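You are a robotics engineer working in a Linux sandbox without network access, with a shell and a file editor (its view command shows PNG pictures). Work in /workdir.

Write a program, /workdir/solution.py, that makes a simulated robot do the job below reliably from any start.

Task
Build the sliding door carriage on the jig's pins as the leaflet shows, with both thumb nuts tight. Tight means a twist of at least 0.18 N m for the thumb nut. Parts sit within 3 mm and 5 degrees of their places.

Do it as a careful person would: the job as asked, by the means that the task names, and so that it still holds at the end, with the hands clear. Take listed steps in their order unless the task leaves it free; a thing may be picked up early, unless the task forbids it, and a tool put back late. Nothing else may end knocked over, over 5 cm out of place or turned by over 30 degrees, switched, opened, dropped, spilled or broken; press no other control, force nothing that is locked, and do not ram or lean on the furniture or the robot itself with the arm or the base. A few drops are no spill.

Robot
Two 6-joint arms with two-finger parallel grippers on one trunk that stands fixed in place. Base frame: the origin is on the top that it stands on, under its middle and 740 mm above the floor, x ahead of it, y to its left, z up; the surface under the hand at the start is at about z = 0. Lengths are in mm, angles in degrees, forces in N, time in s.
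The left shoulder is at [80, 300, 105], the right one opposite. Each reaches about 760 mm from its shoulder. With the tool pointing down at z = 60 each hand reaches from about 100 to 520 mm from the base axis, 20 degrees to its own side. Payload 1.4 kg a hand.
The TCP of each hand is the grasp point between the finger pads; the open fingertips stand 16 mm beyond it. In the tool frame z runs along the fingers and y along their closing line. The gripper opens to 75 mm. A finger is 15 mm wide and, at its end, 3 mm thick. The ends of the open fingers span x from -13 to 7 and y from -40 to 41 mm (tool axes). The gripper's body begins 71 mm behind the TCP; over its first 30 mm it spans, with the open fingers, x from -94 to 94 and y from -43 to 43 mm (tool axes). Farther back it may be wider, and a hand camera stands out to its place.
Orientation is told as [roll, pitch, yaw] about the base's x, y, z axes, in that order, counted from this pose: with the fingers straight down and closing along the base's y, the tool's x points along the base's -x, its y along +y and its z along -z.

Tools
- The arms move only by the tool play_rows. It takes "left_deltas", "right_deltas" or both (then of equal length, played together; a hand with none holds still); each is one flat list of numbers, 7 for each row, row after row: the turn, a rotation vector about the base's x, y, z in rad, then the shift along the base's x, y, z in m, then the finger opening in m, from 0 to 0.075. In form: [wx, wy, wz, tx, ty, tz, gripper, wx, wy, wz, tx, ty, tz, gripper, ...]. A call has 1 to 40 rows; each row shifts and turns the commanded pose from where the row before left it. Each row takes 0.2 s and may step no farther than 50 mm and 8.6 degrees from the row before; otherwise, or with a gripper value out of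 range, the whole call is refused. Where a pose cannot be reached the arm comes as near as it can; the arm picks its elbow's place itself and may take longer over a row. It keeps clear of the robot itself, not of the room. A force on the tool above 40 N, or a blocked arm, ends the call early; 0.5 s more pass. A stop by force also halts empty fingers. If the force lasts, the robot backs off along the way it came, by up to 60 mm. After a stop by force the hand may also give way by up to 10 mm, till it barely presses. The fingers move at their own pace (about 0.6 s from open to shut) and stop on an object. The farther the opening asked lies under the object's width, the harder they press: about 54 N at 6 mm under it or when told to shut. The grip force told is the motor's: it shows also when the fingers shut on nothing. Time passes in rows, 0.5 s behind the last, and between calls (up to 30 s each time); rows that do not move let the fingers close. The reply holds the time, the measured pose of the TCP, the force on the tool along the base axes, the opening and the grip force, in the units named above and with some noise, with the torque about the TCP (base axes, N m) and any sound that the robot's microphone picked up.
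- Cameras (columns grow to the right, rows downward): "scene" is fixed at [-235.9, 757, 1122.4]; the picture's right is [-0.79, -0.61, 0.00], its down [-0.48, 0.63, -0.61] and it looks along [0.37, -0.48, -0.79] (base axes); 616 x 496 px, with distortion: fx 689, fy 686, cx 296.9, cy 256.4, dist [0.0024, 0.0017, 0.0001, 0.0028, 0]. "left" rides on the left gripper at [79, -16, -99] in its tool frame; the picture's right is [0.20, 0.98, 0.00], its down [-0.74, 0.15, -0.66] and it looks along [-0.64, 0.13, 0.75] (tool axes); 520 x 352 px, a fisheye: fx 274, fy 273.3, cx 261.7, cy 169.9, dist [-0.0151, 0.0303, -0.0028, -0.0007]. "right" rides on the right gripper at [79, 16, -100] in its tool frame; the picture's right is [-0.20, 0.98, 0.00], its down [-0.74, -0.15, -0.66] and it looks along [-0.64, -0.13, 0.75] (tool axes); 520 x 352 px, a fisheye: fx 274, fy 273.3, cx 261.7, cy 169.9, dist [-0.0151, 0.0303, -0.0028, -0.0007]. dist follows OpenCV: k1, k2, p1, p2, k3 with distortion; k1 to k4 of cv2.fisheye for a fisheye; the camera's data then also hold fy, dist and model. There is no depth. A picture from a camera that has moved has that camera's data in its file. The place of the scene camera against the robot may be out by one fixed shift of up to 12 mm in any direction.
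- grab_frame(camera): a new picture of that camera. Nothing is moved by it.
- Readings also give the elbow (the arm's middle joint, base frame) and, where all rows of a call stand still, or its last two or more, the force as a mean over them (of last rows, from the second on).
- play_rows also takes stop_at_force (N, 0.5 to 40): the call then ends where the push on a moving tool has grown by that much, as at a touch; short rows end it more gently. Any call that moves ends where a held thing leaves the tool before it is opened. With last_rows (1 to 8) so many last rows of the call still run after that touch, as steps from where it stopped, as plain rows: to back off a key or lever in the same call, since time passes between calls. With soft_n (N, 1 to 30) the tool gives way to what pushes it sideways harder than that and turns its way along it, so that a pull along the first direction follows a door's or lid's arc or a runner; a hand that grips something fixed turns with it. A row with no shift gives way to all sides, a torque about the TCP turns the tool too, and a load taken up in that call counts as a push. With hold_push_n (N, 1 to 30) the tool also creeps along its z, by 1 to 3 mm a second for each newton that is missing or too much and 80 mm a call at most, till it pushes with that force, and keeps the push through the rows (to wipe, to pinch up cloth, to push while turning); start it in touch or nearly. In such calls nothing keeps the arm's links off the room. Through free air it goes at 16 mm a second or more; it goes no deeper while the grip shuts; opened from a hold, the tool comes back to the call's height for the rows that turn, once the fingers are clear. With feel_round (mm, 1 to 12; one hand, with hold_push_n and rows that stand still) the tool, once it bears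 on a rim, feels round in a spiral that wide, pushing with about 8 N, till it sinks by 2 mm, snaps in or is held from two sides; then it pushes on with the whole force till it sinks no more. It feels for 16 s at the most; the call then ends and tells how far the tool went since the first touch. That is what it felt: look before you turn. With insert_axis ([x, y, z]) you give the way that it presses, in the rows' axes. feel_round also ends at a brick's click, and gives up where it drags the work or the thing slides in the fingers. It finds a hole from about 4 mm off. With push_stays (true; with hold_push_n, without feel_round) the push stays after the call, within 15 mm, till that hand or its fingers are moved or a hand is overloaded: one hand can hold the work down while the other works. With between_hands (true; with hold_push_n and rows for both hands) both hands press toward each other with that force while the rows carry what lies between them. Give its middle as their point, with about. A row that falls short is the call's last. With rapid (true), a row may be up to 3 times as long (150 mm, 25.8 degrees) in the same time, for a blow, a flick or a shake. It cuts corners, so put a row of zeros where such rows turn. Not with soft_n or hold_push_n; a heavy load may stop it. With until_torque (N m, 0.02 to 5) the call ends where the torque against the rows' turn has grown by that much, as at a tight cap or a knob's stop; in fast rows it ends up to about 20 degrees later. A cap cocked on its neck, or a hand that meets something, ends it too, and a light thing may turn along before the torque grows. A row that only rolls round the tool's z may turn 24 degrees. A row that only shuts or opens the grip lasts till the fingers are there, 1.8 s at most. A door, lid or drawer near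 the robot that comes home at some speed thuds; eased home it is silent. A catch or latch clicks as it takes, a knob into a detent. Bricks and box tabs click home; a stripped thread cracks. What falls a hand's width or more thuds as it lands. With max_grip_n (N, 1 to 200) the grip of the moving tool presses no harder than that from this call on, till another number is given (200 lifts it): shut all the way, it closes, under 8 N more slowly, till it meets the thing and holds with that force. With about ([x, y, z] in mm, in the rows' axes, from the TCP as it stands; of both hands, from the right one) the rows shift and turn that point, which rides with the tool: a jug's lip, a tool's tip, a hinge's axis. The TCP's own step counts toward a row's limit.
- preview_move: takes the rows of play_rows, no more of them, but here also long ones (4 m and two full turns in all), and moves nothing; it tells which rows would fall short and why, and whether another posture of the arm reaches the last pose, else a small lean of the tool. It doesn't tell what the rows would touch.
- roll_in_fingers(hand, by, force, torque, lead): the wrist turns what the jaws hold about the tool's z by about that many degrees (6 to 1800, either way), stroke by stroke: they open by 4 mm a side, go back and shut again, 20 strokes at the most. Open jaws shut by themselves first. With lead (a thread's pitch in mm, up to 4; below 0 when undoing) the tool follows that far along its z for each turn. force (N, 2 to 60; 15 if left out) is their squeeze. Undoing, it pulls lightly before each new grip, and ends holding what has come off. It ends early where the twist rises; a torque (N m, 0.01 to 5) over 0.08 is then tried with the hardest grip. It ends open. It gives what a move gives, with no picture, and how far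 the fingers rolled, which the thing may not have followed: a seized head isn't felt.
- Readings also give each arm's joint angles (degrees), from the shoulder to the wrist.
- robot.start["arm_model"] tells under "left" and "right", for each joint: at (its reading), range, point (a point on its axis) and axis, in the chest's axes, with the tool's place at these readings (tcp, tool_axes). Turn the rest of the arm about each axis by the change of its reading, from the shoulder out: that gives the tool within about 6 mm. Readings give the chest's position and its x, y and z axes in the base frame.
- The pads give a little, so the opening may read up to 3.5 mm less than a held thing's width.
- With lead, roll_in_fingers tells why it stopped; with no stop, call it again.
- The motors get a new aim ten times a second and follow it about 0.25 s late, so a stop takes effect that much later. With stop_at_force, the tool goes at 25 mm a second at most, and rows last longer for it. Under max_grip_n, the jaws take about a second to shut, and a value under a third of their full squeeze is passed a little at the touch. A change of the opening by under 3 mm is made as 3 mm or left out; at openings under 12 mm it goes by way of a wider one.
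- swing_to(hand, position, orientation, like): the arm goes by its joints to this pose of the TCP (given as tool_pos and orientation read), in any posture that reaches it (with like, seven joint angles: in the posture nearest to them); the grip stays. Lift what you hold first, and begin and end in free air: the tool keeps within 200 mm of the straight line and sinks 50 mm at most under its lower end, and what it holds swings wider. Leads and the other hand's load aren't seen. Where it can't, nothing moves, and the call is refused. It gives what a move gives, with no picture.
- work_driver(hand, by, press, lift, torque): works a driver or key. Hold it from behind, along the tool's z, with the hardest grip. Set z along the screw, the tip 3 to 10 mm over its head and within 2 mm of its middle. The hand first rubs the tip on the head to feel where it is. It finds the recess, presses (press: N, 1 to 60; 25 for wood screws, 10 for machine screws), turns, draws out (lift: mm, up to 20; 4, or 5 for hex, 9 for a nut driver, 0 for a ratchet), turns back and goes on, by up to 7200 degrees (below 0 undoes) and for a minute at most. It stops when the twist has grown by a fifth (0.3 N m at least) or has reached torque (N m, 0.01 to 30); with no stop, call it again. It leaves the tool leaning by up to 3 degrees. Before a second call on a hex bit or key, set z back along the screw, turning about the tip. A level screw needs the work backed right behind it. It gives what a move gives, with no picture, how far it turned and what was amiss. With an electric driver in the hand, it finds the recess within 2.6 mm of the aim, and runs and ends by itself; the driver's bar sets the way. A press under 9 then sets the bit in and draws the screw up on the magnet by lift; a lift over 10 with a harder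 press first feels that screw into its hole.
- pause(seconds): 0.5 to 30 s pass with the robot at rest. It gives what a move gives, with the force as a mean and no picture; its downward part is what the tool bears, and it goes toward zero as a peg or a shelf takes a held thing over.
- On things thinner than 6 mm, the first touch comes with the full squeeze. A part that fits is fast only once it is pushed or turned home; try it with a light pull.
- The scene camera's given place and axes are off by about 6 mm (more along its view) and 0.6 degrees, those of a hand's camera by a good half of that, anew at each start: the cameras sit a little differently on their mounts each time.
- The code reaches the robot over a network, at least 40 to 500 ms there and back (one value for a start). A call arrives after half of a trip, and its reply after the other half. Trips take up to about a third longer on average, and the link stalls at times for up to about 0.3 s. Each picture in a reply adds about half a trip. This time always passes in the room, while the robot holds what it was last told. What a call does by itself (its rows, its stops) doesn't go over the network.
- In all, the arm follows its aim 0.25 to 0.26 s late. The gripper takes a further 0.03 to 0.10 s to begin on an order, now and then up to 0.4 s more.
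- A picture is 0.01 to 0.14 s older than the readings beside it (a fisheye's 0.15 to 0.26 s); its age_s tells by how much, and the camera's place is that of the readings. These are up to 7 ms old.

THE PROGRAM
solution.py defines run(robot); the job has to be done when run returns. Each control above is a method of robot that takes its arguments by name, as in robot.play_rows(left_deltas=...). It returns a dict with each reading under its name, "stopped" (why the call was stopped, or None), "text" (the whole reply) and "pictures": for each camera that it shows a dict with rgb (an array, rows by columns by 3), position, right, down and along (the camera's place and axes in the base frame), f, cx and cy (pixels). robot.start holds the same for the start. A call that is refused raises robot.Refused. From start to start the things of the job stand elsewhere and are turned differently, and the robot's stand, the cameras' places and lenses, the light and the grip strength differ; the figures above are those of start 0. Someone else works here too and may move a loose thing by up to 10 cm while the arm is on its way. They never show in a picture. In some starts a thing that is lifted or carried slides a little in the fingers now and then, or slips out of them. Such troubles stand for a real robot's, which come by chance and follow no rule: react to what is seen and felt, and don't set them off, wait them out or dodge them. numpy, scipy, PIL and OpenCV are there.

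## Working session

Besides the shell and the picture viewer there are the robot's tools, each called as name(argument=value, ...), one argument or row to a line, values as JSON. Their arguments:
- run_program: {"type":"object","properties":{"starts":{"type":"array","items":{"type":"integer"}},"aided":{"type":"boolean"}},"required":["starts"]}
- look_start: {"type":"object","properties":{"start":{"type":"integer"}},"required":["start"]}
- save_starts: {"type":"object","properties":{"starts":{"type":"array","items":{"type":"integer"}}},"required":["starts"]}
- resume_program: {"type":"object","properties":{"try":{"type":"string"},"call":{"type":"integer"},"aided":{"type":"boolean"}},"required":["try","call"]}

Start 0 reads:
time: 0.0
left_tool_pos: [397.6, 296.4, 116.9]
left_orientation: [-0.2, 0.7, 0.0]
left_ft_force: [0.3, 0.4, 0.5]
left_torque: [0.02, 0.01, 0.02]
left_gripper_width: 75.0
left_grasp_force: 0.1
left_joint angles: [0.4, 25.2, 0.0, 75.6, 79.8, 89.8, 0.4]
left_elbow: [192.1, 299.0, 343.9]
right_tool_pos: [397.0, -296.3, 122.1]
right_orientation: [0.3, 1.4, 0.1]
right_ft_force: [-0.3, 0.1, -0.9]
right_torque: [0.0, 0.02, -0.01]
right_gripper_width: 75.0
right_grasp_force: 0.0
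right_joint angles: [0.4, 26.0, 0.0, 73.5, 81.9, 89.7, 0.4]
right_elbow: [196.1, -298.8, 342.1]
chest position: [0.0, -0.0, 104.9]
chest axes: [[1.0, 0.0, 0.0], [0.0, 1.0, 0.0], [0.0, 0.0, 1.0]]
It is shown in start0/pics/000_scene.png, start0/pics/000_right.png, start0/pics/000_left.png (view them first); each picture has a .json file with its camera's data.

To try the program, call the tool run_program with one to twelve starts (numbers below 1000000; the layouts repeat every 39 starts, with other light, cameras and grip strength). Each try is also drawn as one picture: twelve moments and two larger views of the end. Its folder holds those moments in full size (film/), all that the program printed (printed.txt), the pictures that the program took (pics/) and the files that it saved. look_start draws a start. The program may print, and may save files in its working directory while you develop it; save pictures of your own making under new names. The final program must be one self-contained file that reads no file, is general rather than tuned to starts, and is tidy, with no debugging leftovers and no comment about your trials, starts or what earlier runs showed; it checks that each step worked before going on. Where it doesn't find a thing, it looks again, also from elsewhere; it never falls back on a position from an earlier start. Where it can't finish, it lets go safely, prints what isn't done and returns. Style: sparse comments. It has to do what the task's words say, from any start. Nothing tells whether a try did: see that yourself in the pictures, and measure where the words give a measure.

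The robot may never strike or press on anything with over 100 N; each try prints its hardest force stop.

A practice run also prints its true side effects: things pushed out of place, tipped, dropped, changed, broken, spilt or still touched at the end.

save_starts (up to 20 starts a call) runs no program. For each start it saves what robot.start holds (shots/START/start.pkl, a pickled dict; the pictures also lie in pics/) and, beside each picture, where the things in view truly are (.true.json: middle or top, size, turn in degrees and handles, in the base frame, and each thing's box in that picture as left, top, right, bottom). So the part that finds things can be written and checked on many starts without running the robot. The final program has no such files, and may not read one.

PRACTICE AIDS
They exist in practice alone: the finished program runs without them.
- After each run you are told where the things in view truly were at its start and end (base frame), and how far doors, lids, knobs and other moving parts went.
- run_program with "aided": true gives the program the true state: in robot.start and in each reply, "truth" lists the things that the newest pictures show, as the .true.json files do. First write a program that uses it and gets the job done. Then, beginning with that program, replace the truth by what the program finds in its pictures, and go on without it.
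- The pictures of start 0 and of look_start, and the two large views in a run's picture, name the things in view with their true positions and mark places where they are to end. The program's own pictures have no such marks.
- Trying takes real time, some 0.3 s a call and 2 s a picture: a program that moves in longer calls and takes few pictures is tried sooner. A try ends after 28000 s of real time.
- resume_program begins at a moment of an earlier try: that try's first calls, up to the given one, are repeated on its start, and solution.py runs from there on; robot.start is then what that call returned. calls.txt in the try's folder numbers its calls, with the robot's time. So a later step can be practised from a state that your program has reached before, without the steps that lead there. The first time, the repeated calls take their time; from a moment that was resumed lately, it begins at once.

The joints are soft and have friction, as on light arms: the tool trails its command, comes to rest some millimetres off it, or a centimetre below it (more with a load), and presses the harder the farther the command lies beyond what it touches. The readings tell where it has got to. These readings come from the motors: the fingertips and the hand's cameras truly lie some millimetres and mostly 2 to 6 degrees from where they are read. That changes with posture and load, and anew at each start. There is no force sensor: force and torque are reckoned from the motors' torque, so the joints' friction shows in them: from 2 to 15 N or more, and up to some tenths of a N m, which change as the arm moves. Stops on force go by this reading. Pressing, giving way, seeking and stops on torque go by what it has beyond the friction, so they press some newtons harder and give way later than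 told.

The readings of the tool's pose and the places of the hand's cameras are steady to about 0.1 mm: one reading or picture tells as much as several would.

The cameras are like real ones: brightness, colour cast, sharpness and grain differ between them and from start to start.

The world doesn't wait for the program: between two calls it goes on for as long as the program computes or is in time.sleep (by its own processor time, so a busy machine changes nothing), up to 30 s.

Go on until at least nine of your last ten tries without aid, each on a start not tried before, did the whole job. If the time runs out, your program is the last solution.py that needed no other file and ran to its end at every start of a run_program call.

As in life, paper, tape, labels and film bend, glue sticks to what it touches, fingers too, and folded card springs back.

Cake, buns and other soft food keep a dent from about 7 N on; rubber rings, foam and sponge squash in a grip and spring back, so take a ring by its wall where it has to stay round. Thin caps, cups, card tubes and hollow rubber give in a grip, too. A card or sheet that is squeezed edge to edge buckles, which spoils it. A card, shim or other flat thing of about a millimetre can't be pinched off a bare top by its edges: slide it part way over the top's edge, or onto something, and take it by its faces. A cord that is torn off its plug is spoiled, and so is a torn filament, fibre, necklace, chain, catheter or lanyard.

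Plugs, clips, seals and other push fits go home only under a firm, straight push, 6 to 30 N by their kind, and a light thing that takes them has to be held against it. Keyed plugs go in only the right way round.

```bash
cd /workdir; ls -laR . | head -50; cat start0/pics/*.json; nproc; free -g; python3 -c "import cv2, scipy, numpy; print(cv2.__version__, scipy.__version__, numpy.__version__)"
```

```text
.:
total 16
drwxr-xr-x  4 agent agent 4096 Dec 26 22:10 .
drwxr-xr-x 22 root  root  4096 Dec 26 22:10 ..
drwxr-xr-x  2 agent agent 4096 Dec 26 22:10 pics
drwxr-xr-x  3 agent agent 4096 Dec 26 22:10 start0

./pics:
total 8
drwxr-xr-x 2 agent agent 4096 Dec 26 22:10 .
drwxr-xr-x 4 agent agent 4096 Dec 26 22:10 ..

./start0:
total 12
drwxr-xr-x 3 agent agent 4096 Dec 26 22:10 .
drwxr-xr-x 4 agent agent 4096 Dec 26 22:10 ..
drwxr-xr-x 2 agent agent 4096 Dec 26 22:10 pics

./start0/pics:
total 992
drwxr-xr-x 2 agent agent   4096 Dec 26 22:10 .
drwxr-xr-x 3 agent agent   4096 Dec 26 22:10 ..
-rw-r--r-- 1 agent agent    270 Jan  1  1970 000_left.json
-rw-r--r-- 1 agent agent 271426 Jan  1  1970 000_left.png
-rw-r--r-- 1 agent agent    275 Jan  1  1970 000_right.json
-rw-r--r-- 1 agent agent 230278 Jan  1  1970 000_right.png
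-rw-r--r-- 1 agent agent    275 Jan  1  1970 000_scene.json
-rw-r--r-- 1 agent agent 485209 Jan  1  1970 000_scene.png
{"position": [319.3, 280.7, 217.2], "right": [-0.2024, 0.9793, -0.0015], "down": [0.7458, 0.1551, 0.648], "along": [0.6348, 0.13, -0.7617], "f": 274.0, "cx": 261.7, "cy": 169.9, "fy": 273.3, "dist": [-0.0151, 0.0303, -0.0028, -0.0007], "model": "fisheye", "age_s": 0.17}{"position": [319.4, -280.6, 223.1], "right": [0.2023, 0.9794, 0.0006], "down": [0.7543, -0.1562, 0.6376], "along": [0.6245, -0.1285, -0.7703], "f": 274.0, "cx": 261.7, "cy": 169.9, "fy": 273.3, "dist": [-0.0151, 0.0303, -0.0028, -0.0007], "model": "fisheye", "age_s": 0.211}{"position": [-235.9, 757.0, 1122.4], "right": [-0.7916, -0.6111, 0.0], "down": [-0.4843, 0.6273, -0.6099], "along": [0.3727, -0.4828, -0.7925], "f": 689.0, "cx": 296.9, "cy": 256.4, "fy": 686.0, "dist": [0.0024, 0.0017, 0.0001, 0.0028, 0], "model": "radial", "age_s": 0.017}2
               total        used        free      shared  buff/cache   available
Mem:               3           0           3           0           0           3
Swap:              0           0           0
4.12.0 1.16.1 2.3.5
```

View /workdir/start0/pics/000_scene.png

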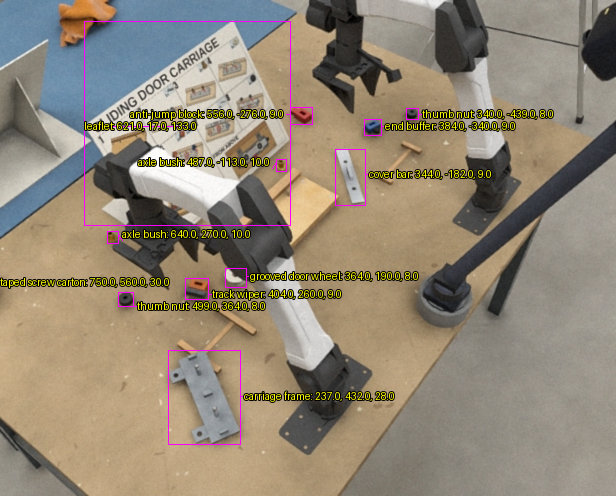

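View /workdir/start0/pics/000_right.png

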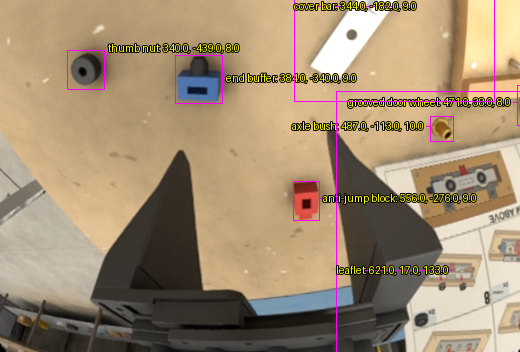

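View /workdir/start0/pics/000_left.png

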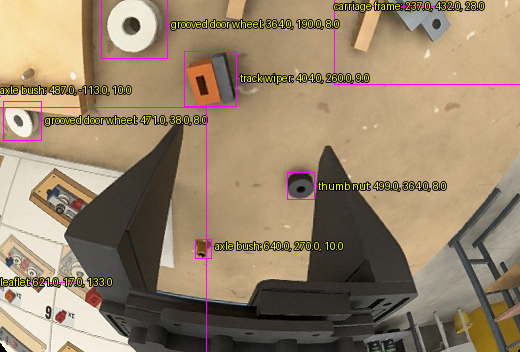

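save_starts(
  starts=[0,1,2,3,4,5,6,7,8,9,10,11,12,13,14,15,16,17,18,19],
)

```text
shots/0: start.pkl, pics/000_scene.true.json, pics/000_right.true.json, pics/000_left.true.json
shots/1: start.pkl, pics/000_scene.true.json, pics/000_right.true.json, pics/000_left.true.json
shots/2: start.pkl, pics/000_scene.true.json, pics/000_right.true.json, pics/000_left.true.json
shots/3: start.pkl, pics/000_scene.true.json, pics/000_right.true.json, pics/000_left.true.json
shots/4: start.pkl, pics/000_scene.true.json, pics/000_right.true.json, pics/000_left.true.json
shots/5: start.pkl, pics/000_scene.true.json, pics/000_right.true.json, pics/000_left.true.json
shots/6: start.pkl, pics/000_scene.true.json, pics/000_right.true.json, pics/000_left.true.json
shots/7: start.pkl, pics/000_scene.true.json, pics/000_right.true.json, pics/000_left.true.json
shots/8: start.pkl, pics/000_scene.true.json, pics/000_right.true.json, pics/000_left.true.json
shots/9: start.pkl, pics/000_scene.true.json, pics/000_right.true.json, pics/000_left.true.json
shots/10: start.pkl, pics/000_scene.true.json, pics/000_right.true.json, pics/000_left.true.json
shots/11: start.pkl, pics/000_scene.true.json, pics/000_right.true.json, pics/000_left.true.json
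shots/12: start.pkl, pics/000_scene.true.json, pics/000_right.true.json, pics/000_left.true.json
shots/13: start.pkl, pics/000_scene.true.json, pics/000_right.true.json, pics/000_left.true.json
shots/14: start.pkl, pics/000_scene.true.json, pics/000_right.true.json, pics/000_left.true.json
shots/15: start.pkl, pics/000_scene.true.json, pics/000_right.true.json, pics/000_left.true.json
shots/16: start.pkl, pics/000_scene.true.json, pics/000_right.true.json, pics/000_left.true.json
shots/17: start.pkl, pics/000_scene.true.json, pics/000_right.true.json, pics/000_left.true.json
shots/18: start.pkl, pics/000_scene.true.json, pics/000_right.true.json, pics/000_left.true.json
shots/19: start.pkl, pics/000_scene.true.json, pics/000_right.true.json, pics/000_left.true.json
```

look_start(
  start=1,
)

```text
time: 0.0
left_tool_pos: [396.8, 296.7, 116.7]
left_orientation: [-0.3, 0.7, 0.0]
left_ft_force: [-0.9, -0.5, -0.9]
left_torque: [0.01, 0.05, 0.02]
left_gripper_width: 74.9
left_grasp_force: 0.2
left_joint angles: [0.4, 25.1, 0.0, 75.9, 79.7, 89.7, 0.3]
left_elbow: [191.9, 299.2, 344.0]
right_tool_pos: [188.7, -627.8, 120.8]
right_orientation: [-0.8, 0.1, -0.3]
right_ft_force: [-0.6, -0.6, -0.3]
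right_torque: [0.01, -0.01, -0.02]
right_gripper_width: 74.9
right_grasp_force: 0.0
right_joint angles: [-62.0, 21.3, 0.0, 80.1, 77.9, 90.5, -61.8]
right_elbow: [113.9, -401.8, 350.9]
chest position: [-0.0, -0.1, 104.9]
chest axes: [[1.0, 0.0, 0.0], [0.0, 1.0, 0.0], [0.0, 0.0, 1.0]]
pictures: runs/002_start1/pics/000_scene.png, runs/002_start1/pics/000_right.png, runs/002_start1/pics/000_left.png
```

save_starts(
  starts=[20,21,22,23,24,25,26,27,28,29,30,31,32,33,34,35,36,37,38,39],
)

```text
shots/20: start.pkl, pics/000_scene.true.json, pics/000_right.true.json, pics/000_left.true.json
shots/21: start.pkl, pics/000_scene.true.json, pics/000_right.true.json, pics/000_left.true.json
shots/22: start.pkl, pics/000_scene.true.json, pics/000_right.true.json, pics/000_left.true.json
shots/23: start.pkl, pics/000_scene.true.json, pics/000_right.true.json, pics/000_left.true.json
shots/24: start.pkl, pics/000_scene.true.json, pics/000_right.true.json, pics/000_left.true.json
shots/25: start.pkl, pics/000_scene.true.json, pics/000_right.true.json, pics/000_left.true.json
shots/26: start.pkl, pics/000_scene.true.json, pics/000_right.true.json, pics/000_left.true.json
shots/27: start.pkl, pics/000_scene.true.json, pics/000_right.true.json, pics/000_left.true.json
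shots/28: start.pkl, pics/000_scene.true.json, pics/000_right.true.json, pics/000_left.true.json
shots/29: start.pkl, pics/000_scene.true.json, pics/000_right.true.json, pics/000_left.true.json
shots/30: start.pkl, pics/000_scene.true.json, pics/000_right.true.json, pics/000_left.true.json
shots/31: start.pkl, pics/000_scene.true.json, pics/000_right.true.json, pics/000_left.true.json
shots/32: start.pkl, pics/000_scene.true.json, pics/000_right.true.json, pics/000_left.true.json
shots/33: start.pkl, pics/000_scene.true.json, pics/000_right.true.json, pics/000_left.true.json
shots/34: start.pkl, pics/000_scene.true.json, pics/000_right.true.json, pics/000_left.true.json
shots/35: start.pkl, pics/000_scene.true.json, pics/000_right.true.json, pics/000_left.true.json
shots/36: start.pkl, pics/000_scene.true.json, pics/000_right.true.json, pics/000_left.true.json
shots/37: start.pkl, pics/000_scene.true.json, pics/000_right.true.json, pics/000_left.true.json
shots/38: start.pkl, pics/000_scene.true.json, pics/000_right.true.json, pics/000_left.true.json
shots/39: start.pkl, pics/000_scene.true.json, pics/000_right.true.json, pics/000_left.true.json
```

```bash
cd /workdir; ls -R shots/0; cat shots/0/pics/000_scene.true.json; python3 -c "
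import pickle
d=pickle.load(open('shots/0/start.pkl','rb'))
for k,v in d.items():
    if k!='pictures': print(k,':',v)
for k,v in d['pictures'].items(): print(k,{a:(b if a!='rgb' else b.shape) for a,b in v.items()})
"
```

```text
shots/0:
pics
start.pkl

shots/0/pics:
000_left.json
000_left.png
000_left.true.json
000_right.json
000_right.png
000_right.true.json
000_scene.json
000_scene.png
000_scene.true.json
{"time_s": 0.0, "things": [{"name": "carriage frame", "centre": [237.0, 432.0, 28.0], "size": [170.0, 76.0, 44.0], "yaw": -28.0, "tilt": 4, "foot_top_z": [-1.0, 57.0], "box": [168, 350, 240, 444]}, {"name": "axle bush", "centre": [640.0, 270.0, 10.0], "size": [22.0, 22.0, 19.0], "yaw": 88.0, "tilt": 0, "foot_top_z": [0.0, 19.0], "box": [107, 231, 118, 243]}, {"name": "grooved door wheel", "centre": [364.0, 190.0, 8.0], "size": [44.0, 44.0, 15.0], "yaw": -152.0, "tilt": 0, "foot_top_z": [0.0, 15.0], "box": [225, 268, 246, 287]}, {"name": "axle bush", "centre": [487.0, -113.0, 10.0], "size": [22.0, 22.0, 19.0], "yaw": -156.0, "tilt": 0, "foot_top_z": [0.0, 19.0], "box": [276, 159, 286, 171]}, {"name": "grooved door wheel", "centre": [471.0, 38.0, 8.0], "size": [44.0, 44.0, 15.0], "yaw": 27.0, "tilt": 0, "foot_top_z": [0.0, 15.0]}, {"name": "anti-jump block", "centre": [556.0, -276.0, 9.0], "size": [26.0, 54.0, 18.0], "yaw": 83.0, "tilt": 0, "foot_top_z": [0.0, 18.0], "box": [290, 107, 312, 124]}, {"name": "end buffer", "centre": [384.0, -340.0, 9.0], "size": [35.0, 34.0, 18.0], "yaw": 161.0, "tilt": 0, "foot_top_z": [0.0, 18.0], "box": [364, 119, 381, 135]}, {"name": "track wiper", "centre": [404.0, 260.0, 9.0], "size": [31.0, 40.0, 18.0], "yaw": -68.0, "tilt": 0, "foot_top_z": [0.0, 18.0], "box": [185, 278, 208, 299]}, {"name": "cover bar", "centre": [344.0, -182.0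, 9.0], "size": [170.0, 28.0, 17.0], "yaw": 138.0, "tilt": 0, "foot_top_z": [0.0, 17.0], "box": [335, 149, 365, 205]}, {"name": "thumb nut", "centre": [499.0, 364.0, 8.0], "size": [28.0, 28.0, 16.0], "yaw": 12.0, "tilt": 0, "foot_top_z": [0.0, 16.0], "box": [118, 292, 133, 306]}, {"name": "thumb nut", "centre": [340.0, -439.0, 8.0], "size": [28.0, 28.0, 16.0], "yaw": -144.0, "tilt": 0, "foot_top_z": [0.0, 16.0], "box": [406, 108, 418, 119]}, {"name": "leaflet", "centre": [621.0, 17.0, 133.0], "size": [420.0, 193.0, 265.0], "yaw": -90.0, "tilt": 0, "foot_top_z": [0.0, 265.0], "box": [84, 21, 290, 225]}, {"name": "taped screw carton", "centre": [750.0, 560.0, 30.0], "size": [110.0, 80.0, 60.0], "yaw": -84.0, "tilt": 0, "foot_top_z": [0.0, 60.0], "box": [-23, 268, -1, 314]}]}stopped : None
text : time: 0.0
left_tool_pos: [397.6, 296.4, 116.9]
left_orientation: [-0.2, 0.7, 0.0]
left_ft_force: [0.3, 0.4, 0.5]
left_torque: [0.02, 0.01, 0.02]
left_gripper_width: 75.0
left_grasp_force: 0.1
left_joint angles: [0.4, 25.2, 0.0, 75.6, 79.8, 89.8, 0.4]
left_elbow: [192.1, 299.0, 343.9]
right_tool_pos: [397.0, -296.3, 122.1]
right_orientation: [0.3, 1.4, 0.1]
right_ft_force: [-0.3, 0.1, -0.9]
right_torque: [0.0, 0.02, -0.01]
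right_gripper_width: 75.0
right_grasp_force: 0.0
right_joint angles: [0.4, 26.0, 0.0, 73.5, 81.9, 89.7, 0.4]
right_elbow: [196.1, -298.8, 342.1]
chest position: [0.0, -0.0, 104.9]
chest axes: [[1.0, 0.0, 0.0], [0.0, 1.0, 0.0], [0.0, 0.0, 1.0]]
time : 0.0
left_tool_pos : [397.6, 296.4, 116.9]
left_orientation : [-0.2, 0.7, 0.0]
left_ft_force : [0.3, 0.4, 0.5]
left_torque : [0.02, 0.01, 0.02]
left_gripper_width : 75.0
left_grasp_force : 0.1
left_joint angles : [0.4, 25.2, 0.0, 75.6, 79.8, 89.8, 0.4]
left_elbow : [192.1, 299.0, 343.9]
right_tool_pos : [397.0, -296.3, 122.1]
right_orientation : [0.3, 1.4, 0.1]
right_ft_force : [-0.3, 0.1, -0.9]
right_torque : [0.0, 0.02, -0.01]
right_gripper_width : 75.0
right_grasp_force : 0.0
right_joint angles : [0.4, 26.0, 0.0, 73.5, 81.9, 89.7, 0.4]
right_elbow : [196.1, -298.8, 342.1]
chest position : [0.0, -0.0, 104.9]
chest axes : [[1.0, 0.0, 0.0], [0.0, 1.0, 0.0], [0.0, 0.0, 1.0]]
arm_model : {'left': {'at': [0.43, 25.22, 0.0, 75.64, 79.81, 89.76, 0.41], 'range': [[-148.0, 173.0], [-88.0, 118.0], [0.0, 0.0], [2.0, 175.0], [-88.0, 88.0], [2.0, 178.0], [-118.0, 118.0]], 'point': [[60.0, 300.0, -40.9], [80.0, 299.8, 0.0], [80.0, 299.8, 0.0], [192.5, 299.0, 238.9], [444.4, 297.1, 251.7], [483.0, 296.8, 177.2], [443.1, 297.0, 142.4]], 'axis': [[0.0, 0.0, -1.0], [0.0075, 1.0, 0.0], [0.0, 0.0, 0.0], [0.0075, 1.0, 0.0], [0.0075, 1.0, 0.0], [0.9999, -0.0075, -0.0116], [0.0116, 0.0042, 0.9999]], 'slides': [False, False, False, False, False, False, False], 'tcp': [397.6, 296.4, 11.9], 'tool_axes': [[-0.9999, 0.0004, 0.0116], [0.0004, 1.0, -0.0042], [-0.0116, -0.0042, -0.9999]]}, 'right': {'at': [0.4, 25.95, 0.0, 73.55, 81.93, 89.69, 0.35], 'range': [[-148.0, 173.0], [-88.0, 118.0], [0.0, 0.0], [2.0, 175.0], [-88.0, 88.0], [2.0, 178.0], [-118.0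, 118.0]], 'point': [[60.0, -300.0, -40.9], [80.0, -299.8, 0.0], [80.0, -299.8, 0.0], [195.5, -299.0, 237.4], [447.1, -297.2, 256.1], [484.7, -297.0, 181.2], [444.3, -297.1, 146.9]], 'axis': [[0.0, 0.0, 1.0], [-0.0071, 1.0, 0.0], [0.0, 0.0, 0.0], [-0.0071, 1.0, 0.0], [-0.0071, 1.0, 0.0], [-0.9997, -0.0071, 0.0249], [-0.025, 0.0052, -0.9997]], 'slides': [False, False, False, False, False, False, False], 'tcp': [397.1, -296.5, 17.0], 'tool_axes': [[-0.9997, -0.0009, 0.025], [-0.0008, 1.0, 0.0052], [-0.025, 0.0052, -0.9997]]}}
scene {'position': array([-235.9,  757. , 1122.4]), 'right': array([-0.7916, -0.6111,  0.    ]), 'down': array([-0.4843,  0.6273, -0.6099]), 'along': array([ 0.3727, -0.4828, -0.7925]), 'f': 689.0, 'cx': 296.9, 'cy': 256.4, 'fy': 686.0, 'dist': array([0.0024, 0.0017, 0.0001, 0.0028, 0.    ]), 'model': 'radial', 'age_s': 0.017, 'rgb': (496, 616, 3)}
right {'position': array([ 319.4, -280.6,  223.1]), 'right': array([2.023e-01, 9.794e-01, 6.000e-04]), 'down': array([ 0.7543, -0.1562,  0.6376]), 'along': array([ 0.6245, -0.1285, -0.7703]), 'f': 274.0, 'cx': 261.7, 'cy': 169.9, 'fy': 273.3, 'dist': array([-0.0151,  0.0303, -0.0028, -0.0007]), 'model': 'fisheye', 'age_s': 0.211, 'rgb': (352, 520, 3)}
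left {'position': array([319.3, 280.7, 217.2]), 'right': array([-0.2024,  0.9793, -0.0015]), 'down': array([0.7458, 0.1551, 0.648 ]), 'along': array([ 0.6348,  0.13  , -0.7617]), 'f': 274.0, 'cx': 261.7, 'cy': 169.9, 'fy': 273.3, 'dist': array([-0.0151,  0.0303, -0.0028, -0.0007]), 'model': 'fisheye', 'age_s': 0.17, 'rgb': (352, 520, 3)}
```

View /workdir/runs/002_start1/pics/000_scene.png

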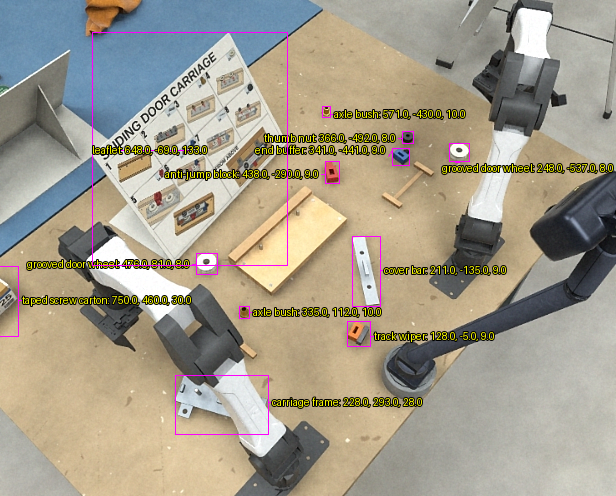

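```bash
cd /workdir; mkdir -p v; cat > mont.py <<'E'
import sys,cv2,numpy as np
def mont(files,out,cols=3,scale=1.0):
    ims=[cv2.imread(f) if isinstance(f,str) else f for f in files]
    ims=[cv2.resize(i,None,fx=scale,fy=scale,interpolation=cv2.INTER_CUBIC if scale>1 else cv2.INTER_AREA) for i in ims]
    h=max(i.shape[0] for i in ims); w=max(i.shape[1] for i in ims)
    rows=(len(ims)+cols-1)//cols
    M=np.zeros((rows*h,cols*w,3),np.uint8)
    for k,i in enumerate(ims):
        M[k//cols*h:k//cols*h+i.shape[0],k%cols*w:k%cols*w+i.shape[1]]=i
    cv2.imwrite(out,M)
if __name__=='__main__':
    mont(sys.argv[4:],sys.argv[1],int(sys.argv[2]),float(sys.argv[3]))
E
python3 mont.py v/a.png 3 1 shots/{2,3,4,5,6,7}/pics/000_scene.png
python3 - <<'E'
import json,pickle
for s in range(40):
    d=pickle.load(open(f'shots/{s}/start.pkl','rb'))
    T={}
    t=json.load(open(f'shots/{s}/pics/000_scene.true.json'))['things']
    print(s,d['left_tool_pos'],d['right_tool_pos'],d['pictures']['scene']['position'], len(t))
    print('    ',' | '.join(f"{x['name'].split()[-1][:5]} {x['centre'][0]:.0f},{x['centre'][1]:.0f},{x['yaw']:.0f}" for x in t))
E
```

```text
0 [397.6, 296.4, 116.9] [397.0, -296.3, 122.1] [-235.9  757.  1122.4] 13
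     frame 237,432,-28 | bush 640,270,88 | wheel 364,190,-152 | bush 487,-113,-156 | wheel 471,38,27 | block 556,-276,83 | buffe 384,-340,161 | wiper 404,260,-68 | bar 344,-182,138 | nut 499,364,12 | nut 340,-439,-144 | leafl 621,17,-90 | carto 750,560,-84
1 [396.8, 296.7, 116.7] [188.7, -627.8, 120.8] [-177.5  515.2 1265.5] 13
     frame 228,293,25 | bush 335,112,178 | wheel 476,81,9 | bush 571,-430,-130 | wheel 248,-537,142 | block 438,-290,51 | buffe 341,-441,-95 | wiper 128,-5,13 | bar 211,-135,139 | nut 526,322,-27 | nut 366,-492,74 | carto 750,460,-84 | leafl 648,-69,-84
2 [396.8, 297.2, 126.8] [396.0, -297.1, 127.9] [  96.2 -347.9  985.2] 12
     frame 161,649,115 | bush 176,278,-34 | wheel 574,505,-53 | bush 437,118,-69 | wheel 482,248,83 | block 360,31,-95 | buffe 456,-38,-89 | wiper 270,369,85 | bar 153,2,-150 | nut 461,376,170 | nut 291,190,0 | leafl 663,187,-78
3 [397.9, 296.4, 119.2] [396.6, -297.1, 121.8] [-128.7  405.5  943.7] 12
     frame 232,132,92 | bush 423,460,47 | wheel 491,388,107 | bush 331,-320,50 | wheel 326,-411,-17 | block 380,-269,85 | buffe 380,-144,-25 | wiper 308,269,-17 | bar 215,-172,150 | nut 438,211,47 | nut 281,-56,-11 | leafl 626,97,-76
4 [396.6, 296.8, 117.3] [396.0, -296.9, 122.5] [-210.1  409.5  786.7] 13
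     frame 222,-151,60 | bush 460,-18,3 | wheel 533,176,-68 | bush 457,-80,-89 | wheel 237,-304,-91 | block 356,-553,77 | buffe 448,-325,146 | wiper 233,300,-92 | bar 510,-485,177 | nut 308,61,-8 | nut 469,-163,149 | leafl 608,-89,-89 | carto 750,410,-84
5 [397.5, 296.8, 116.5] [396.8, -296.7, 122.2] [ -18.6 -698.8 1258.3] 13
     frame 319,405,-176 | bush 283,21,-72 | wheel 493,232,54 | bush 218,-70,-105 | wheel 352,-401,177 | block 338,-213,-115 | buffe 541,-346,-75 | wiper 433,135,64 | bar 157,-187,173 | nut 295,154,39 | nut 476,-76,17 | leafl 660,-31,-90 | carto 750,510,-84
6 [395.0, 296.4, 117.2] [396.9, -296.8, 122.5] [-269.7  625.2  665.8] 12
     frame 142,127,-155 | bush 281,60,107 | wheel 220,324,-45 | bush 191,-263,-174 | wheel 538,-285,21 | block 372,-283,176 | buffe 366,-154,-132 | wiper 399,381,-36 | bar 151,-68,90 | nut 436,-170,145 | nut 326,-378,79 | leafl 588,69,-95
7 [397.2, 296.6, 117.1] [397.9, -296.9, 121.7] [-277.2 -377.6  726.8] 12
     frame 297,332,-22 | bush 485,8,64 | wheel 337,487,-145 | bush 488,138,-11 | wheel 394,-125,-135 | block 313,-90,126 | buffe 122,-179,-178 | wiper 500,337,-4 | bar 190,55,-7 | nut 244,114,80 | nut 492,263,132 | leafl 655,12,-94
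8 [397.0, 296.6, 117.1] [397.6, -296.8, 122.2] [ -716.5 -1038.   1139.2] 13
     frame 117,110,-11 | bush 210,243,-88 | wheel 312,397,159 | bush 321,-195,8 | wheel 292,-83,47 | block 385,-190,-29 | buffe 498,-303,109 | wiper 395,307,162 | bar 264,-248,91 | nut 410,450,-159 | nut 396,-106,-121 | leafl 563,-18,-95 | carto 650,610,-84
9 [397.4, 297.0, 117.1] [395.4, -296.6, 122.8] [-240.3 -122.   915.4] 12
     frame 315,474,82 | bush 162,99,-98 | wheel 489,372,3 | bush 252,-118,113 | wheel 418,-169,-115 | block 278,9,125 | buffe 180,-26,-57 | wiper 274,144,53 | bar 181,-174,-73 | nut 169,147,-6 | nut 464,-250,-35 | leafl 628,86,-110
10 [396.2, 296.9, 117.2] [396.3, -296.9, 122.0] [-317.3 -677.8 1122.4] 11
     frame 155,122,0 | bush 304,243,29 | wheel 455,315,-145 | bush 423,-183,155 | wheel 375,-263,172 | block 389,-340,-128 | buffe 277,-20,-152 | wiper 379,374,70 | bar 160,-30,105 | nut 470,-1,25 | leafl 648,3,-86
11 [289.5, 439.1, 108.8] [398.1, -296.8, 124.4] [-270.5  613.   847.6] 12
     frame 183,127,-125 | bush 217,374,41 | wheel 542,317,6 | bush 351,-84,21 | wheel 430,-257,-100 | block 567,-329,-80 | buffe 350,-386,149 | wiper 312,256,58 | bar 128,-153,-56 | nut 382,513,12 | nut 251,-91,126 | leafl 660,16,-85
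12 [398.3, 296.3, 111.6] [396.4, -296.9, 121.8] [-290.5 -436.8  689.6] 12
     frame 338,451,-180 | bush 302,281,123 | wheel 281,91,-137 | bush 362,-159,109 | wheel 445,-258,-95 | block 220,-215,-133 | buffe 210,93,-29 | wiper 571,415,1 | bar 172,-52,-180 | nut 435,325,-145 | nut 477,10,-6 | leafl 656,81,-89
13 [395.7, 296.7, 113.5] [398.4, -297.1, 121.5] [  41.7  811.6 1180.9] 12
     frame 280,182,89 | bush 516,451,16 | wheel 378,229,-122 | bush 263,-328,119 | wheel 595,-231,25 | block 359,-220,80 | buffe 519,-243,-48 | wiper 466,286,-7 | bar 216,-141,59 | nut 131,136,-132 | nut 495,122,49 | leafl 664,61,-100
14 [396.4, 296.4, 118.6] [393.1, -297.0, 124.3] [-303.5  791.3 1055.4] 13
     frame 188,104,158 | bush 158,-130,-64 | wheel 266,387,25 | bush 185,-483,-32 | wheel 383,-544,-111 | block 256,-238,-34 | buffe 243,-72,-161 | wiper 433,184,100 | bar 415,-347,163 | nut 433,66,-28 | nut 328,-465,-55 | leafl 607,-44,-90 | carto 700,460,-84
15 [396.1, 296.6, 116.9] [396.7, -296.9, 122.1] [-116.4  516.9  893.4] 13
     frame 227,357,-121 | bush 160,156,23 | wheel 258,161,-160 | bush 414,-174,-42 | wheel 246,-44,-19 | block 491,-364,-176 | buffe 399,-229,107 | wiper 255,72,-15 | bar 384,-397,-40 | nut 516,343,-29 | nut 480,-157,-6 | leafl 647,-108,-92 | carto 750,510,-84
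16 [396.8, 296.8, 117.3] [396.5, -296.8, 122.0] [   1.3  813.9 1001.2] 13
     frame 154,-34,116 | bush 484,222,14 | wheel 201,211,-60 | bush 476,-357,148 | wheel 590,-436,-166 | block 491,-266,-32 | buffe 219,-191,-143 | wiper 524,117,92 | bar 291,-501,-84 | nut 455,36,39 | nut 286,-86,-47 | leafl 656,-172,-94 | carto 750,310,-84
17 [395.9, 296.2, 116.9] [396.1, -296.5, 121.9] [-424.1 -731.1  872.6] 12
     frame 187,446,-4 | bush 404,312,-140 | wheel 483,207,-2 | bush 458,31,-66 | wheel 463,-261,116 | block 435,-73,-21 | buffe 230,128,39 | wiper 463,546,-103 | bar 260,-103,72 | nut 242,616,-21 | nut 336,-207,-172 | leafl 674,153,-85
18 [396.6, 296.5, 116.5] [396.7, -296.9, 122.0] [-199. -504.  646.] 12
     frame 526,520,168 | bush 210,352,-136 | wheel 295,198,-94 | bush 308,55,150 | wheel 433,-217,-6 | block 354,-137,-75 | buffe 209,-168,-178 | wiper 314,333,-62 | bar 187,-32,47 | nut 226,147,139 | nut 248,278,15 | leafl 669,217,-100
19 [396.2, 297.0, 111.5] [399.0, -296.6, 121.1] [-277.6 -346.6  811.4] 12
     frame 361,701,-30 | bush 513,396,166 | wheel 133,598,-180 | bush 298,187,154 | wheel 485,23,180 | block 359,-48,122 | buffe 517,268,165 | wiper 212,299,-148 | bar 139,111,17 | nut 421,579,118 | nut 369,52,-58 | leafl 672,244,-86
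20 [398.1, 296.8, 118.8] [396.4, -296.3, 122.2] [-350.9  535.8 1190.1] 13
     frame 291,318,-119 | bush 409,378,-124 | wheel 278,4,62 | bush 287,-177,34 | wheel 446,-256,-135 | block 454,-415,-173 | buffe 467,-161,-73 | wiper 427,195,161 | bar 603,-361,103 | nut 464,295,-172 | nut 237,-123,-42 | leafl 630,59,-84 | carto 750,510,-84
21 [396.2, 296.9, 116.7] [396.4, -296.8, 121.9] [-169.6  441.4  930.3] 13
     frame 154,60,-123 | bush 307,156,149 | wheel 546,365,-63 | bush 342,-335,110 | wheel 169,-141,-32 | block 481,-433,-60 | buffe 411,-384,132 | wiper 487,77,102 | bar 434,-211,-118 | nut 279,-31,39 | nut 285,-153,-79 | leafl 646,-84,-86 | carto 750,510,-84
22 [396.7, 296.8, 116.8] [396.4, -296.8, 122.1] [-338.8  695.1 1129.1] 13
     frame 238,365,-164 | bush 461,37,-19 | wheel 177,136,-117 | bush 315,-171,36 | wheel 285,19,-146 | block 218,-323,-48 | buffe 433,-317,52 | wiper 530,421,171 | bar 179,-164,7 | nut 441,110,-167 | nut 416,-397,-97 | leafl 655,-96,-79 | carto 750,510,-84
23 [396.6, 296.5, 117.0] [398.6, -296.5, 121.8] [ -71.8  662.5 1239.9] 13
     frame 231,103,111 | bush 462,383,8 | wheel 485,270,-171 | bush 333,-187,78 | wheel 395,-199,140 | block 407,-415,-120 | buffe 492,34,48 | wiper 396,137,-28 | bar 142,-127,-63 | nut 186,301,34 | nut 496,-326,176 | leafl 638,-39,-91 | carto 750,510,-84
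24 [395.9, 297.0, 117.3] [189.2, -627.5, 121.5] [-152.5  430.5  869.9] 13
     frame 188,-73,-154 | bush 309,68,180 | wheel 343,339,153 | bush 447,-478,123 | wheel 176,-456,-92 | block 429,-398,-48 | buffe 190,-368,99 | wiper 471,-40,-177 | bar 193,-229,44 | nut 412,73,-169 | nut 465,-244,-83 | carto 750,410,-84 | leafl 624,-94,-86
25 [387.6, 221.2, 127.7] [396.8, -296.7, 125.8] [1288.6 -270.   900.5] 12
     frame 201,-178,-69 | bush 234,181,-110 | wheel 159,142,169 | bush 608,88,-179 | wheel 653,-179,125 | block 509,110,-92 | buffe 378,-112,-154 | wiper -159,45,-131 | bar 517,-54,-142 | nut 138,62,-167 | nut 387,2,-54 | leafl 417,358,1
26 [397.3, 296.3, 117.1] [397.1, -296.8, 121.5] [-112.8 -686.   852.4] 13
     frame 191,419,-11 | bush 425,22,-53 | wheel 98,84,-172 | bush 352,-177,-43 | wheel 189,26,154 | block 377,-351,160 | buffe 444,-179,-131 | wiper 483,316,61 | bar 252,-272,-170 | nut 293,126,92 | nut 476,-433,-168 | leafl 617,51,-95 | carto 700,510,-84
27 [396.9, 296.2, 110.8] [397.8, -296.8, 131.8] [  -1.6  792.3 1256.8] 12
     frame 296,492,90 | bush 229,207,-105 | wheel 449,323,2 | bush 488,27,-100 | wheel 458,-145,64 | block 292,17,20 | buffe 344,-384,-62 | wiper 160,296,-122 | bar 219,-378,118 | nut 471,492,-133 | nut 492,-322,-150 | leafl 664,129,-102
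28 [396.1, 296.3, 117.1] [396.6, -296.5, 121.7] [-315.4 -433.3  674.8] 12
     frame 474,574,-29 | bush 237,293,-72 | wheel 469,227,4 | bush 482,8,-56 | wheel 202,-41,-1 | block 288,117,-144 | buffe 415,-81,123 | wiper 377,317,-20 | bar 121,-129,-166 | nut 242,372,-138 | nut 202,31,23 | leafl 671,195,-87
29 [392.7, 296.2, 118.6] [395.9, -296.6, 122.2] [  71.5  360.7 1076.7] 12
     frame 109,485,36 | bush 248,315,-62 | wheel 458,486,-8 | bush 296,276,-29 | wheel 358,-8,95 | block 339,-155,-37 | buffe 447,-53,-74 | wiper 380,364,-178 | bar 178,103,-178 | nut 539,463,-21 | nut 192,189,-8 | leafl 653,193,-92
30 [398.3, 296.4, 107.8] [397.7, -296.8, 121.8] [-7.0000e-01 -7.6630e+02  1.1499e+03] 13
     frame 240,362,13 | bush 196,-18,4 | wheel 349,137,93 | bush 456,-124,159 | wheel 406,-223,-94 | block 344,-361,-31 | buffe 529,-326,74 | wiper 411,257,89 | bar 293,-136,115 | nut 163,67,129 | nut 503,41,-97 | leafl 646,27,-88 | carto 750,510,-84
31 [396.6, 296.5, 117.2] [397.3, -296.8, 122.2] [-119.1   74.  1082.5] 12
     frame 179,45,-147 | bush 477,420,-73 | wheel 324,521,-109 | bush 430,-90,149 | wheel 495,-201,-87 | block 332,-201,-16 | buffe 353,-115,42 | wiper 264,214,-160 | bar 311,-352,80 | nut 442,297,-153 | nut 197,-193,34 | leafl 642,132,-87
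32 [396.5, 296.8, 113.3] [398.8, -296.6, 121.3] [-162.8 -299.6  941.5] 13
     frame 318,406,-125 | bush 294,165,-165 | wheel 160,116,-36 | bush 197,36,-112 | wheel 285,-51,-57 | block 375,-148,32 | buffe 350,-230,-83 | wiper 581,391,171 | bar 214,-230,-14 | nut 208,219,17 | nut 453,-334,119 | leafl 600,96,-95 | carto 750,560,-84
33 [397.0, 296.6, 116.7] [396.2, -296.4, 122.6] [ -92.8 -478.6  828.3] 13
     frame 314,387,-18 | bush 135,152,-128 | wheel 330,147,-10 | bush 468,-305,-17 | wheel 190,-146,170 | block 285,-340,144 | buffe 372,-376,139 | wiper 399,139,-66 | bar 316,-215,174 | nut 501,227,45 | nut 430,-79,-145 | leafl 615,-23,-88 | carto 700,510,-84
34 [207.1, 519.5, 116.4] [396.6, -296.3, 122.1] [ -41.6 -874.9  859.5] 11
     frame 396,561,-77 | bush 213,485,-34 | wheel 349,321,110 | bush 479,245,-74 | wheel 161,-222,-9 | block 294,109,167 | buffe 363,-24,-121 | wiper 549,489,116 | bar 182,-22,-145 | nut 297,244,-65 | nut 539,-65,113
35 [398.0, 296.6, 109.0] [397.5, -297.0, 127.8] [-91.5 575.1 773.6] 12
     frame 300,270,-90 | bush 195,21,-27 | wheel 255,125,-55 | bush 404,-253,-41 | wheel 122,-153,6 | block 423,-408,-154 | buffe 198,-100,77 | wiper 493,121,28 | bar 191,-419,-3 | nut 563,152,88 | nut 288,-80,-159 | leafl 640,-109,-93
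36 [394.3, 296.8, 117.5] [396.6, -296.7, 121.7] [-181.6 -621.6 1180.6] 12
     frame 109,524,-13 | bush 292,308,92 | wheel 245,238,22 | bush 269,-4,-71 | wheel 377,-290,66 | block 485,-126,-141 | buffe 480,-251,-68 | wiper 222,410,-176 | bar 241,-108,-21 | nut 473,306,95 | nut 285,115,39 | leafl 639,172,-81
37 [394.7, 296.9, 116.7] [397.9, -297.0, 121.1] [ -67.9 1090.1  446.9] 12
     frame 156,611,43 | bush 321,428,-67 | wheel 410,480,167 | bush 147,255,91 | wheel 275,91,47 | block 200,62,-157 | buffe 393,123,-94 | wiper 495,573,4 | bar 463,34,-95 | nut 247,287,171 | nut 589,-1,45 | leafl 630,314,-89
38 [396.2, 296.9, 120.0] [383.9, -221.8, 125.1] [-316.   285.   705.4] 12
     frame 427,87,101 | bush 702,125,-135 | wheel 761,-47,-102 | bush 212,-38,-82 | wheel 329,87,21 | block 113,-128,45 | buffe 14,-92,179 | wiper 516,-185,-133 | bar 192,178,-11 | nut 564,-108,-76 | nut 204,-229,-109 | leafl 454,-364,-177
39 [397.6, 296.4, 116.6] [397.0, -296.6, 122.1] [-153.9  728.4 1187. ] 13
     frame 237,432,-28 | bush 640,270,88 | wheel 364,190,-152 | bush 487,-113,-156 | wheel 471,38,27 | block 556,-276,83 | buffe 384,-340,161 | wiper 404,260,-68 | bar 344,-182,138 | nut 499,364,12 | nut 340,-439,-144 | leafl 621,17,-90 | carto 750,560,-84
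```

View /workdir/v/a.png

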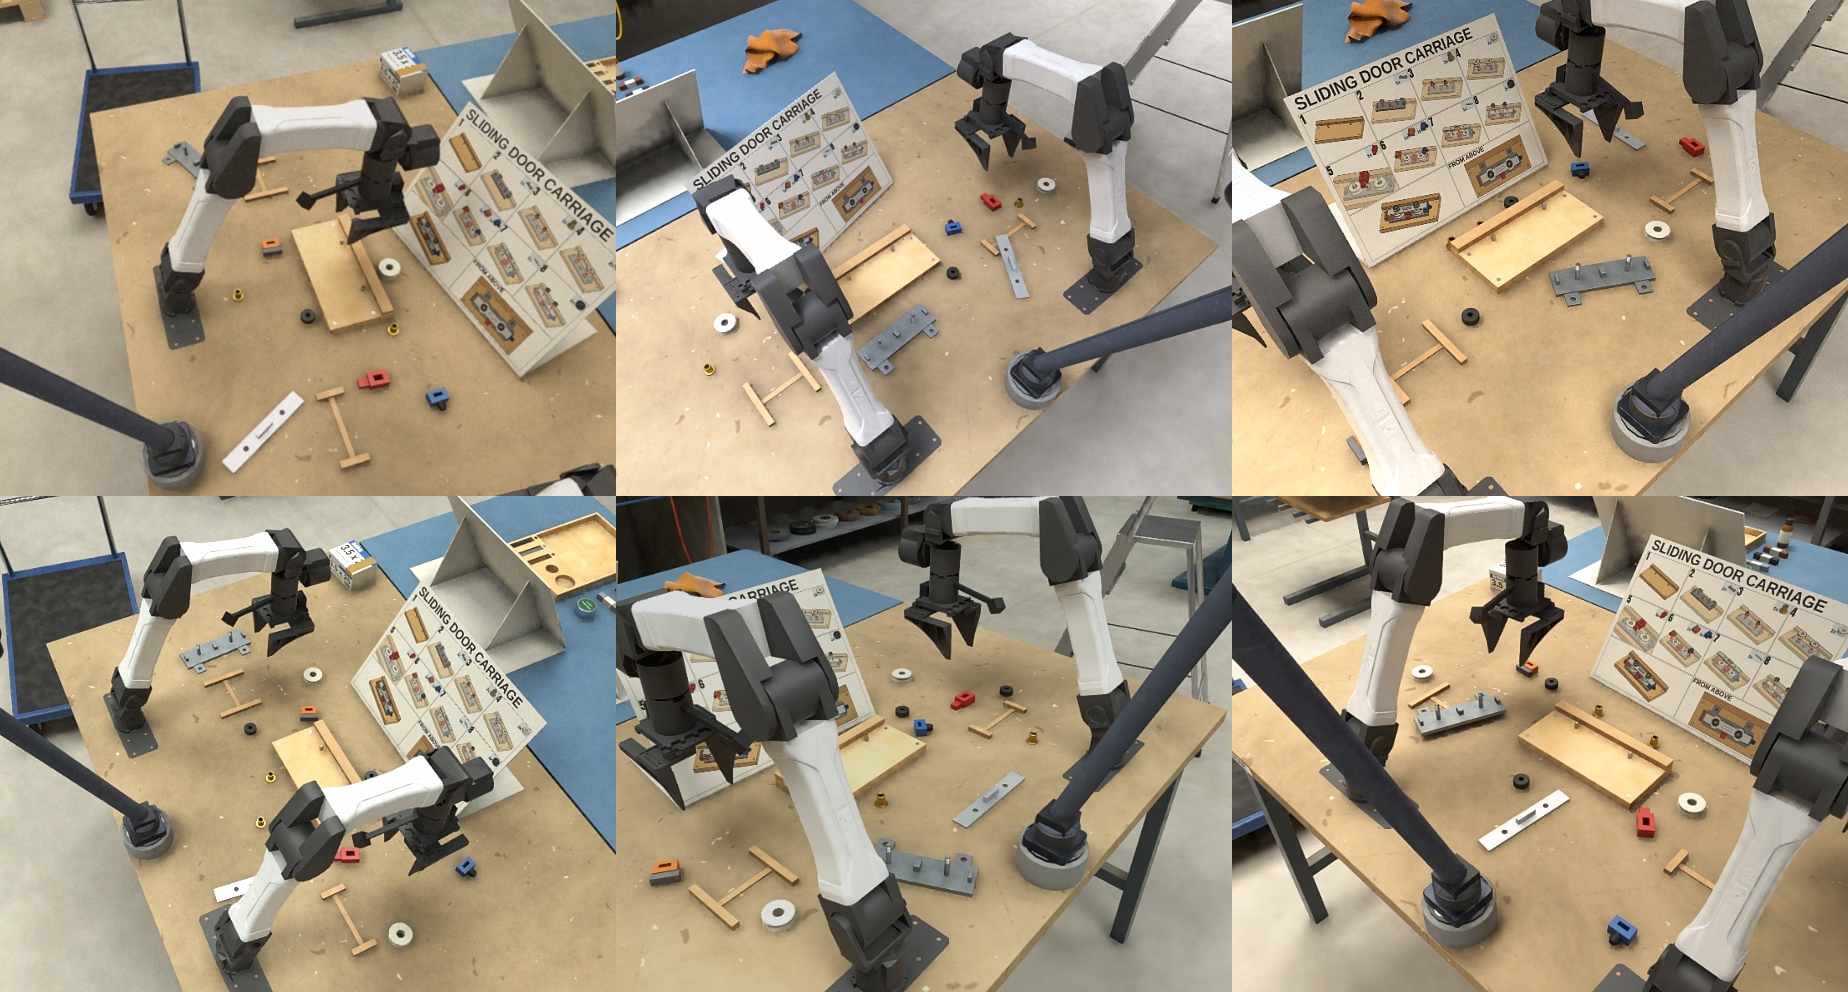

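```bash
cd /workdir; python3 mont.py v/a.png 3 1 shots/{25,38,37,34,19,11}/pics/000_scene.png; python3 - <<'E'
import cv2
i=cv2.imread('shots/4/pics/000_scene.png')
cv2.imwrite('v/b.png',cv2.resize(i[0:330,30:450],None,fx=4,fy=4,interpolation=cv2.INTER_CUBIC))
E
```

```text
(no output)
```

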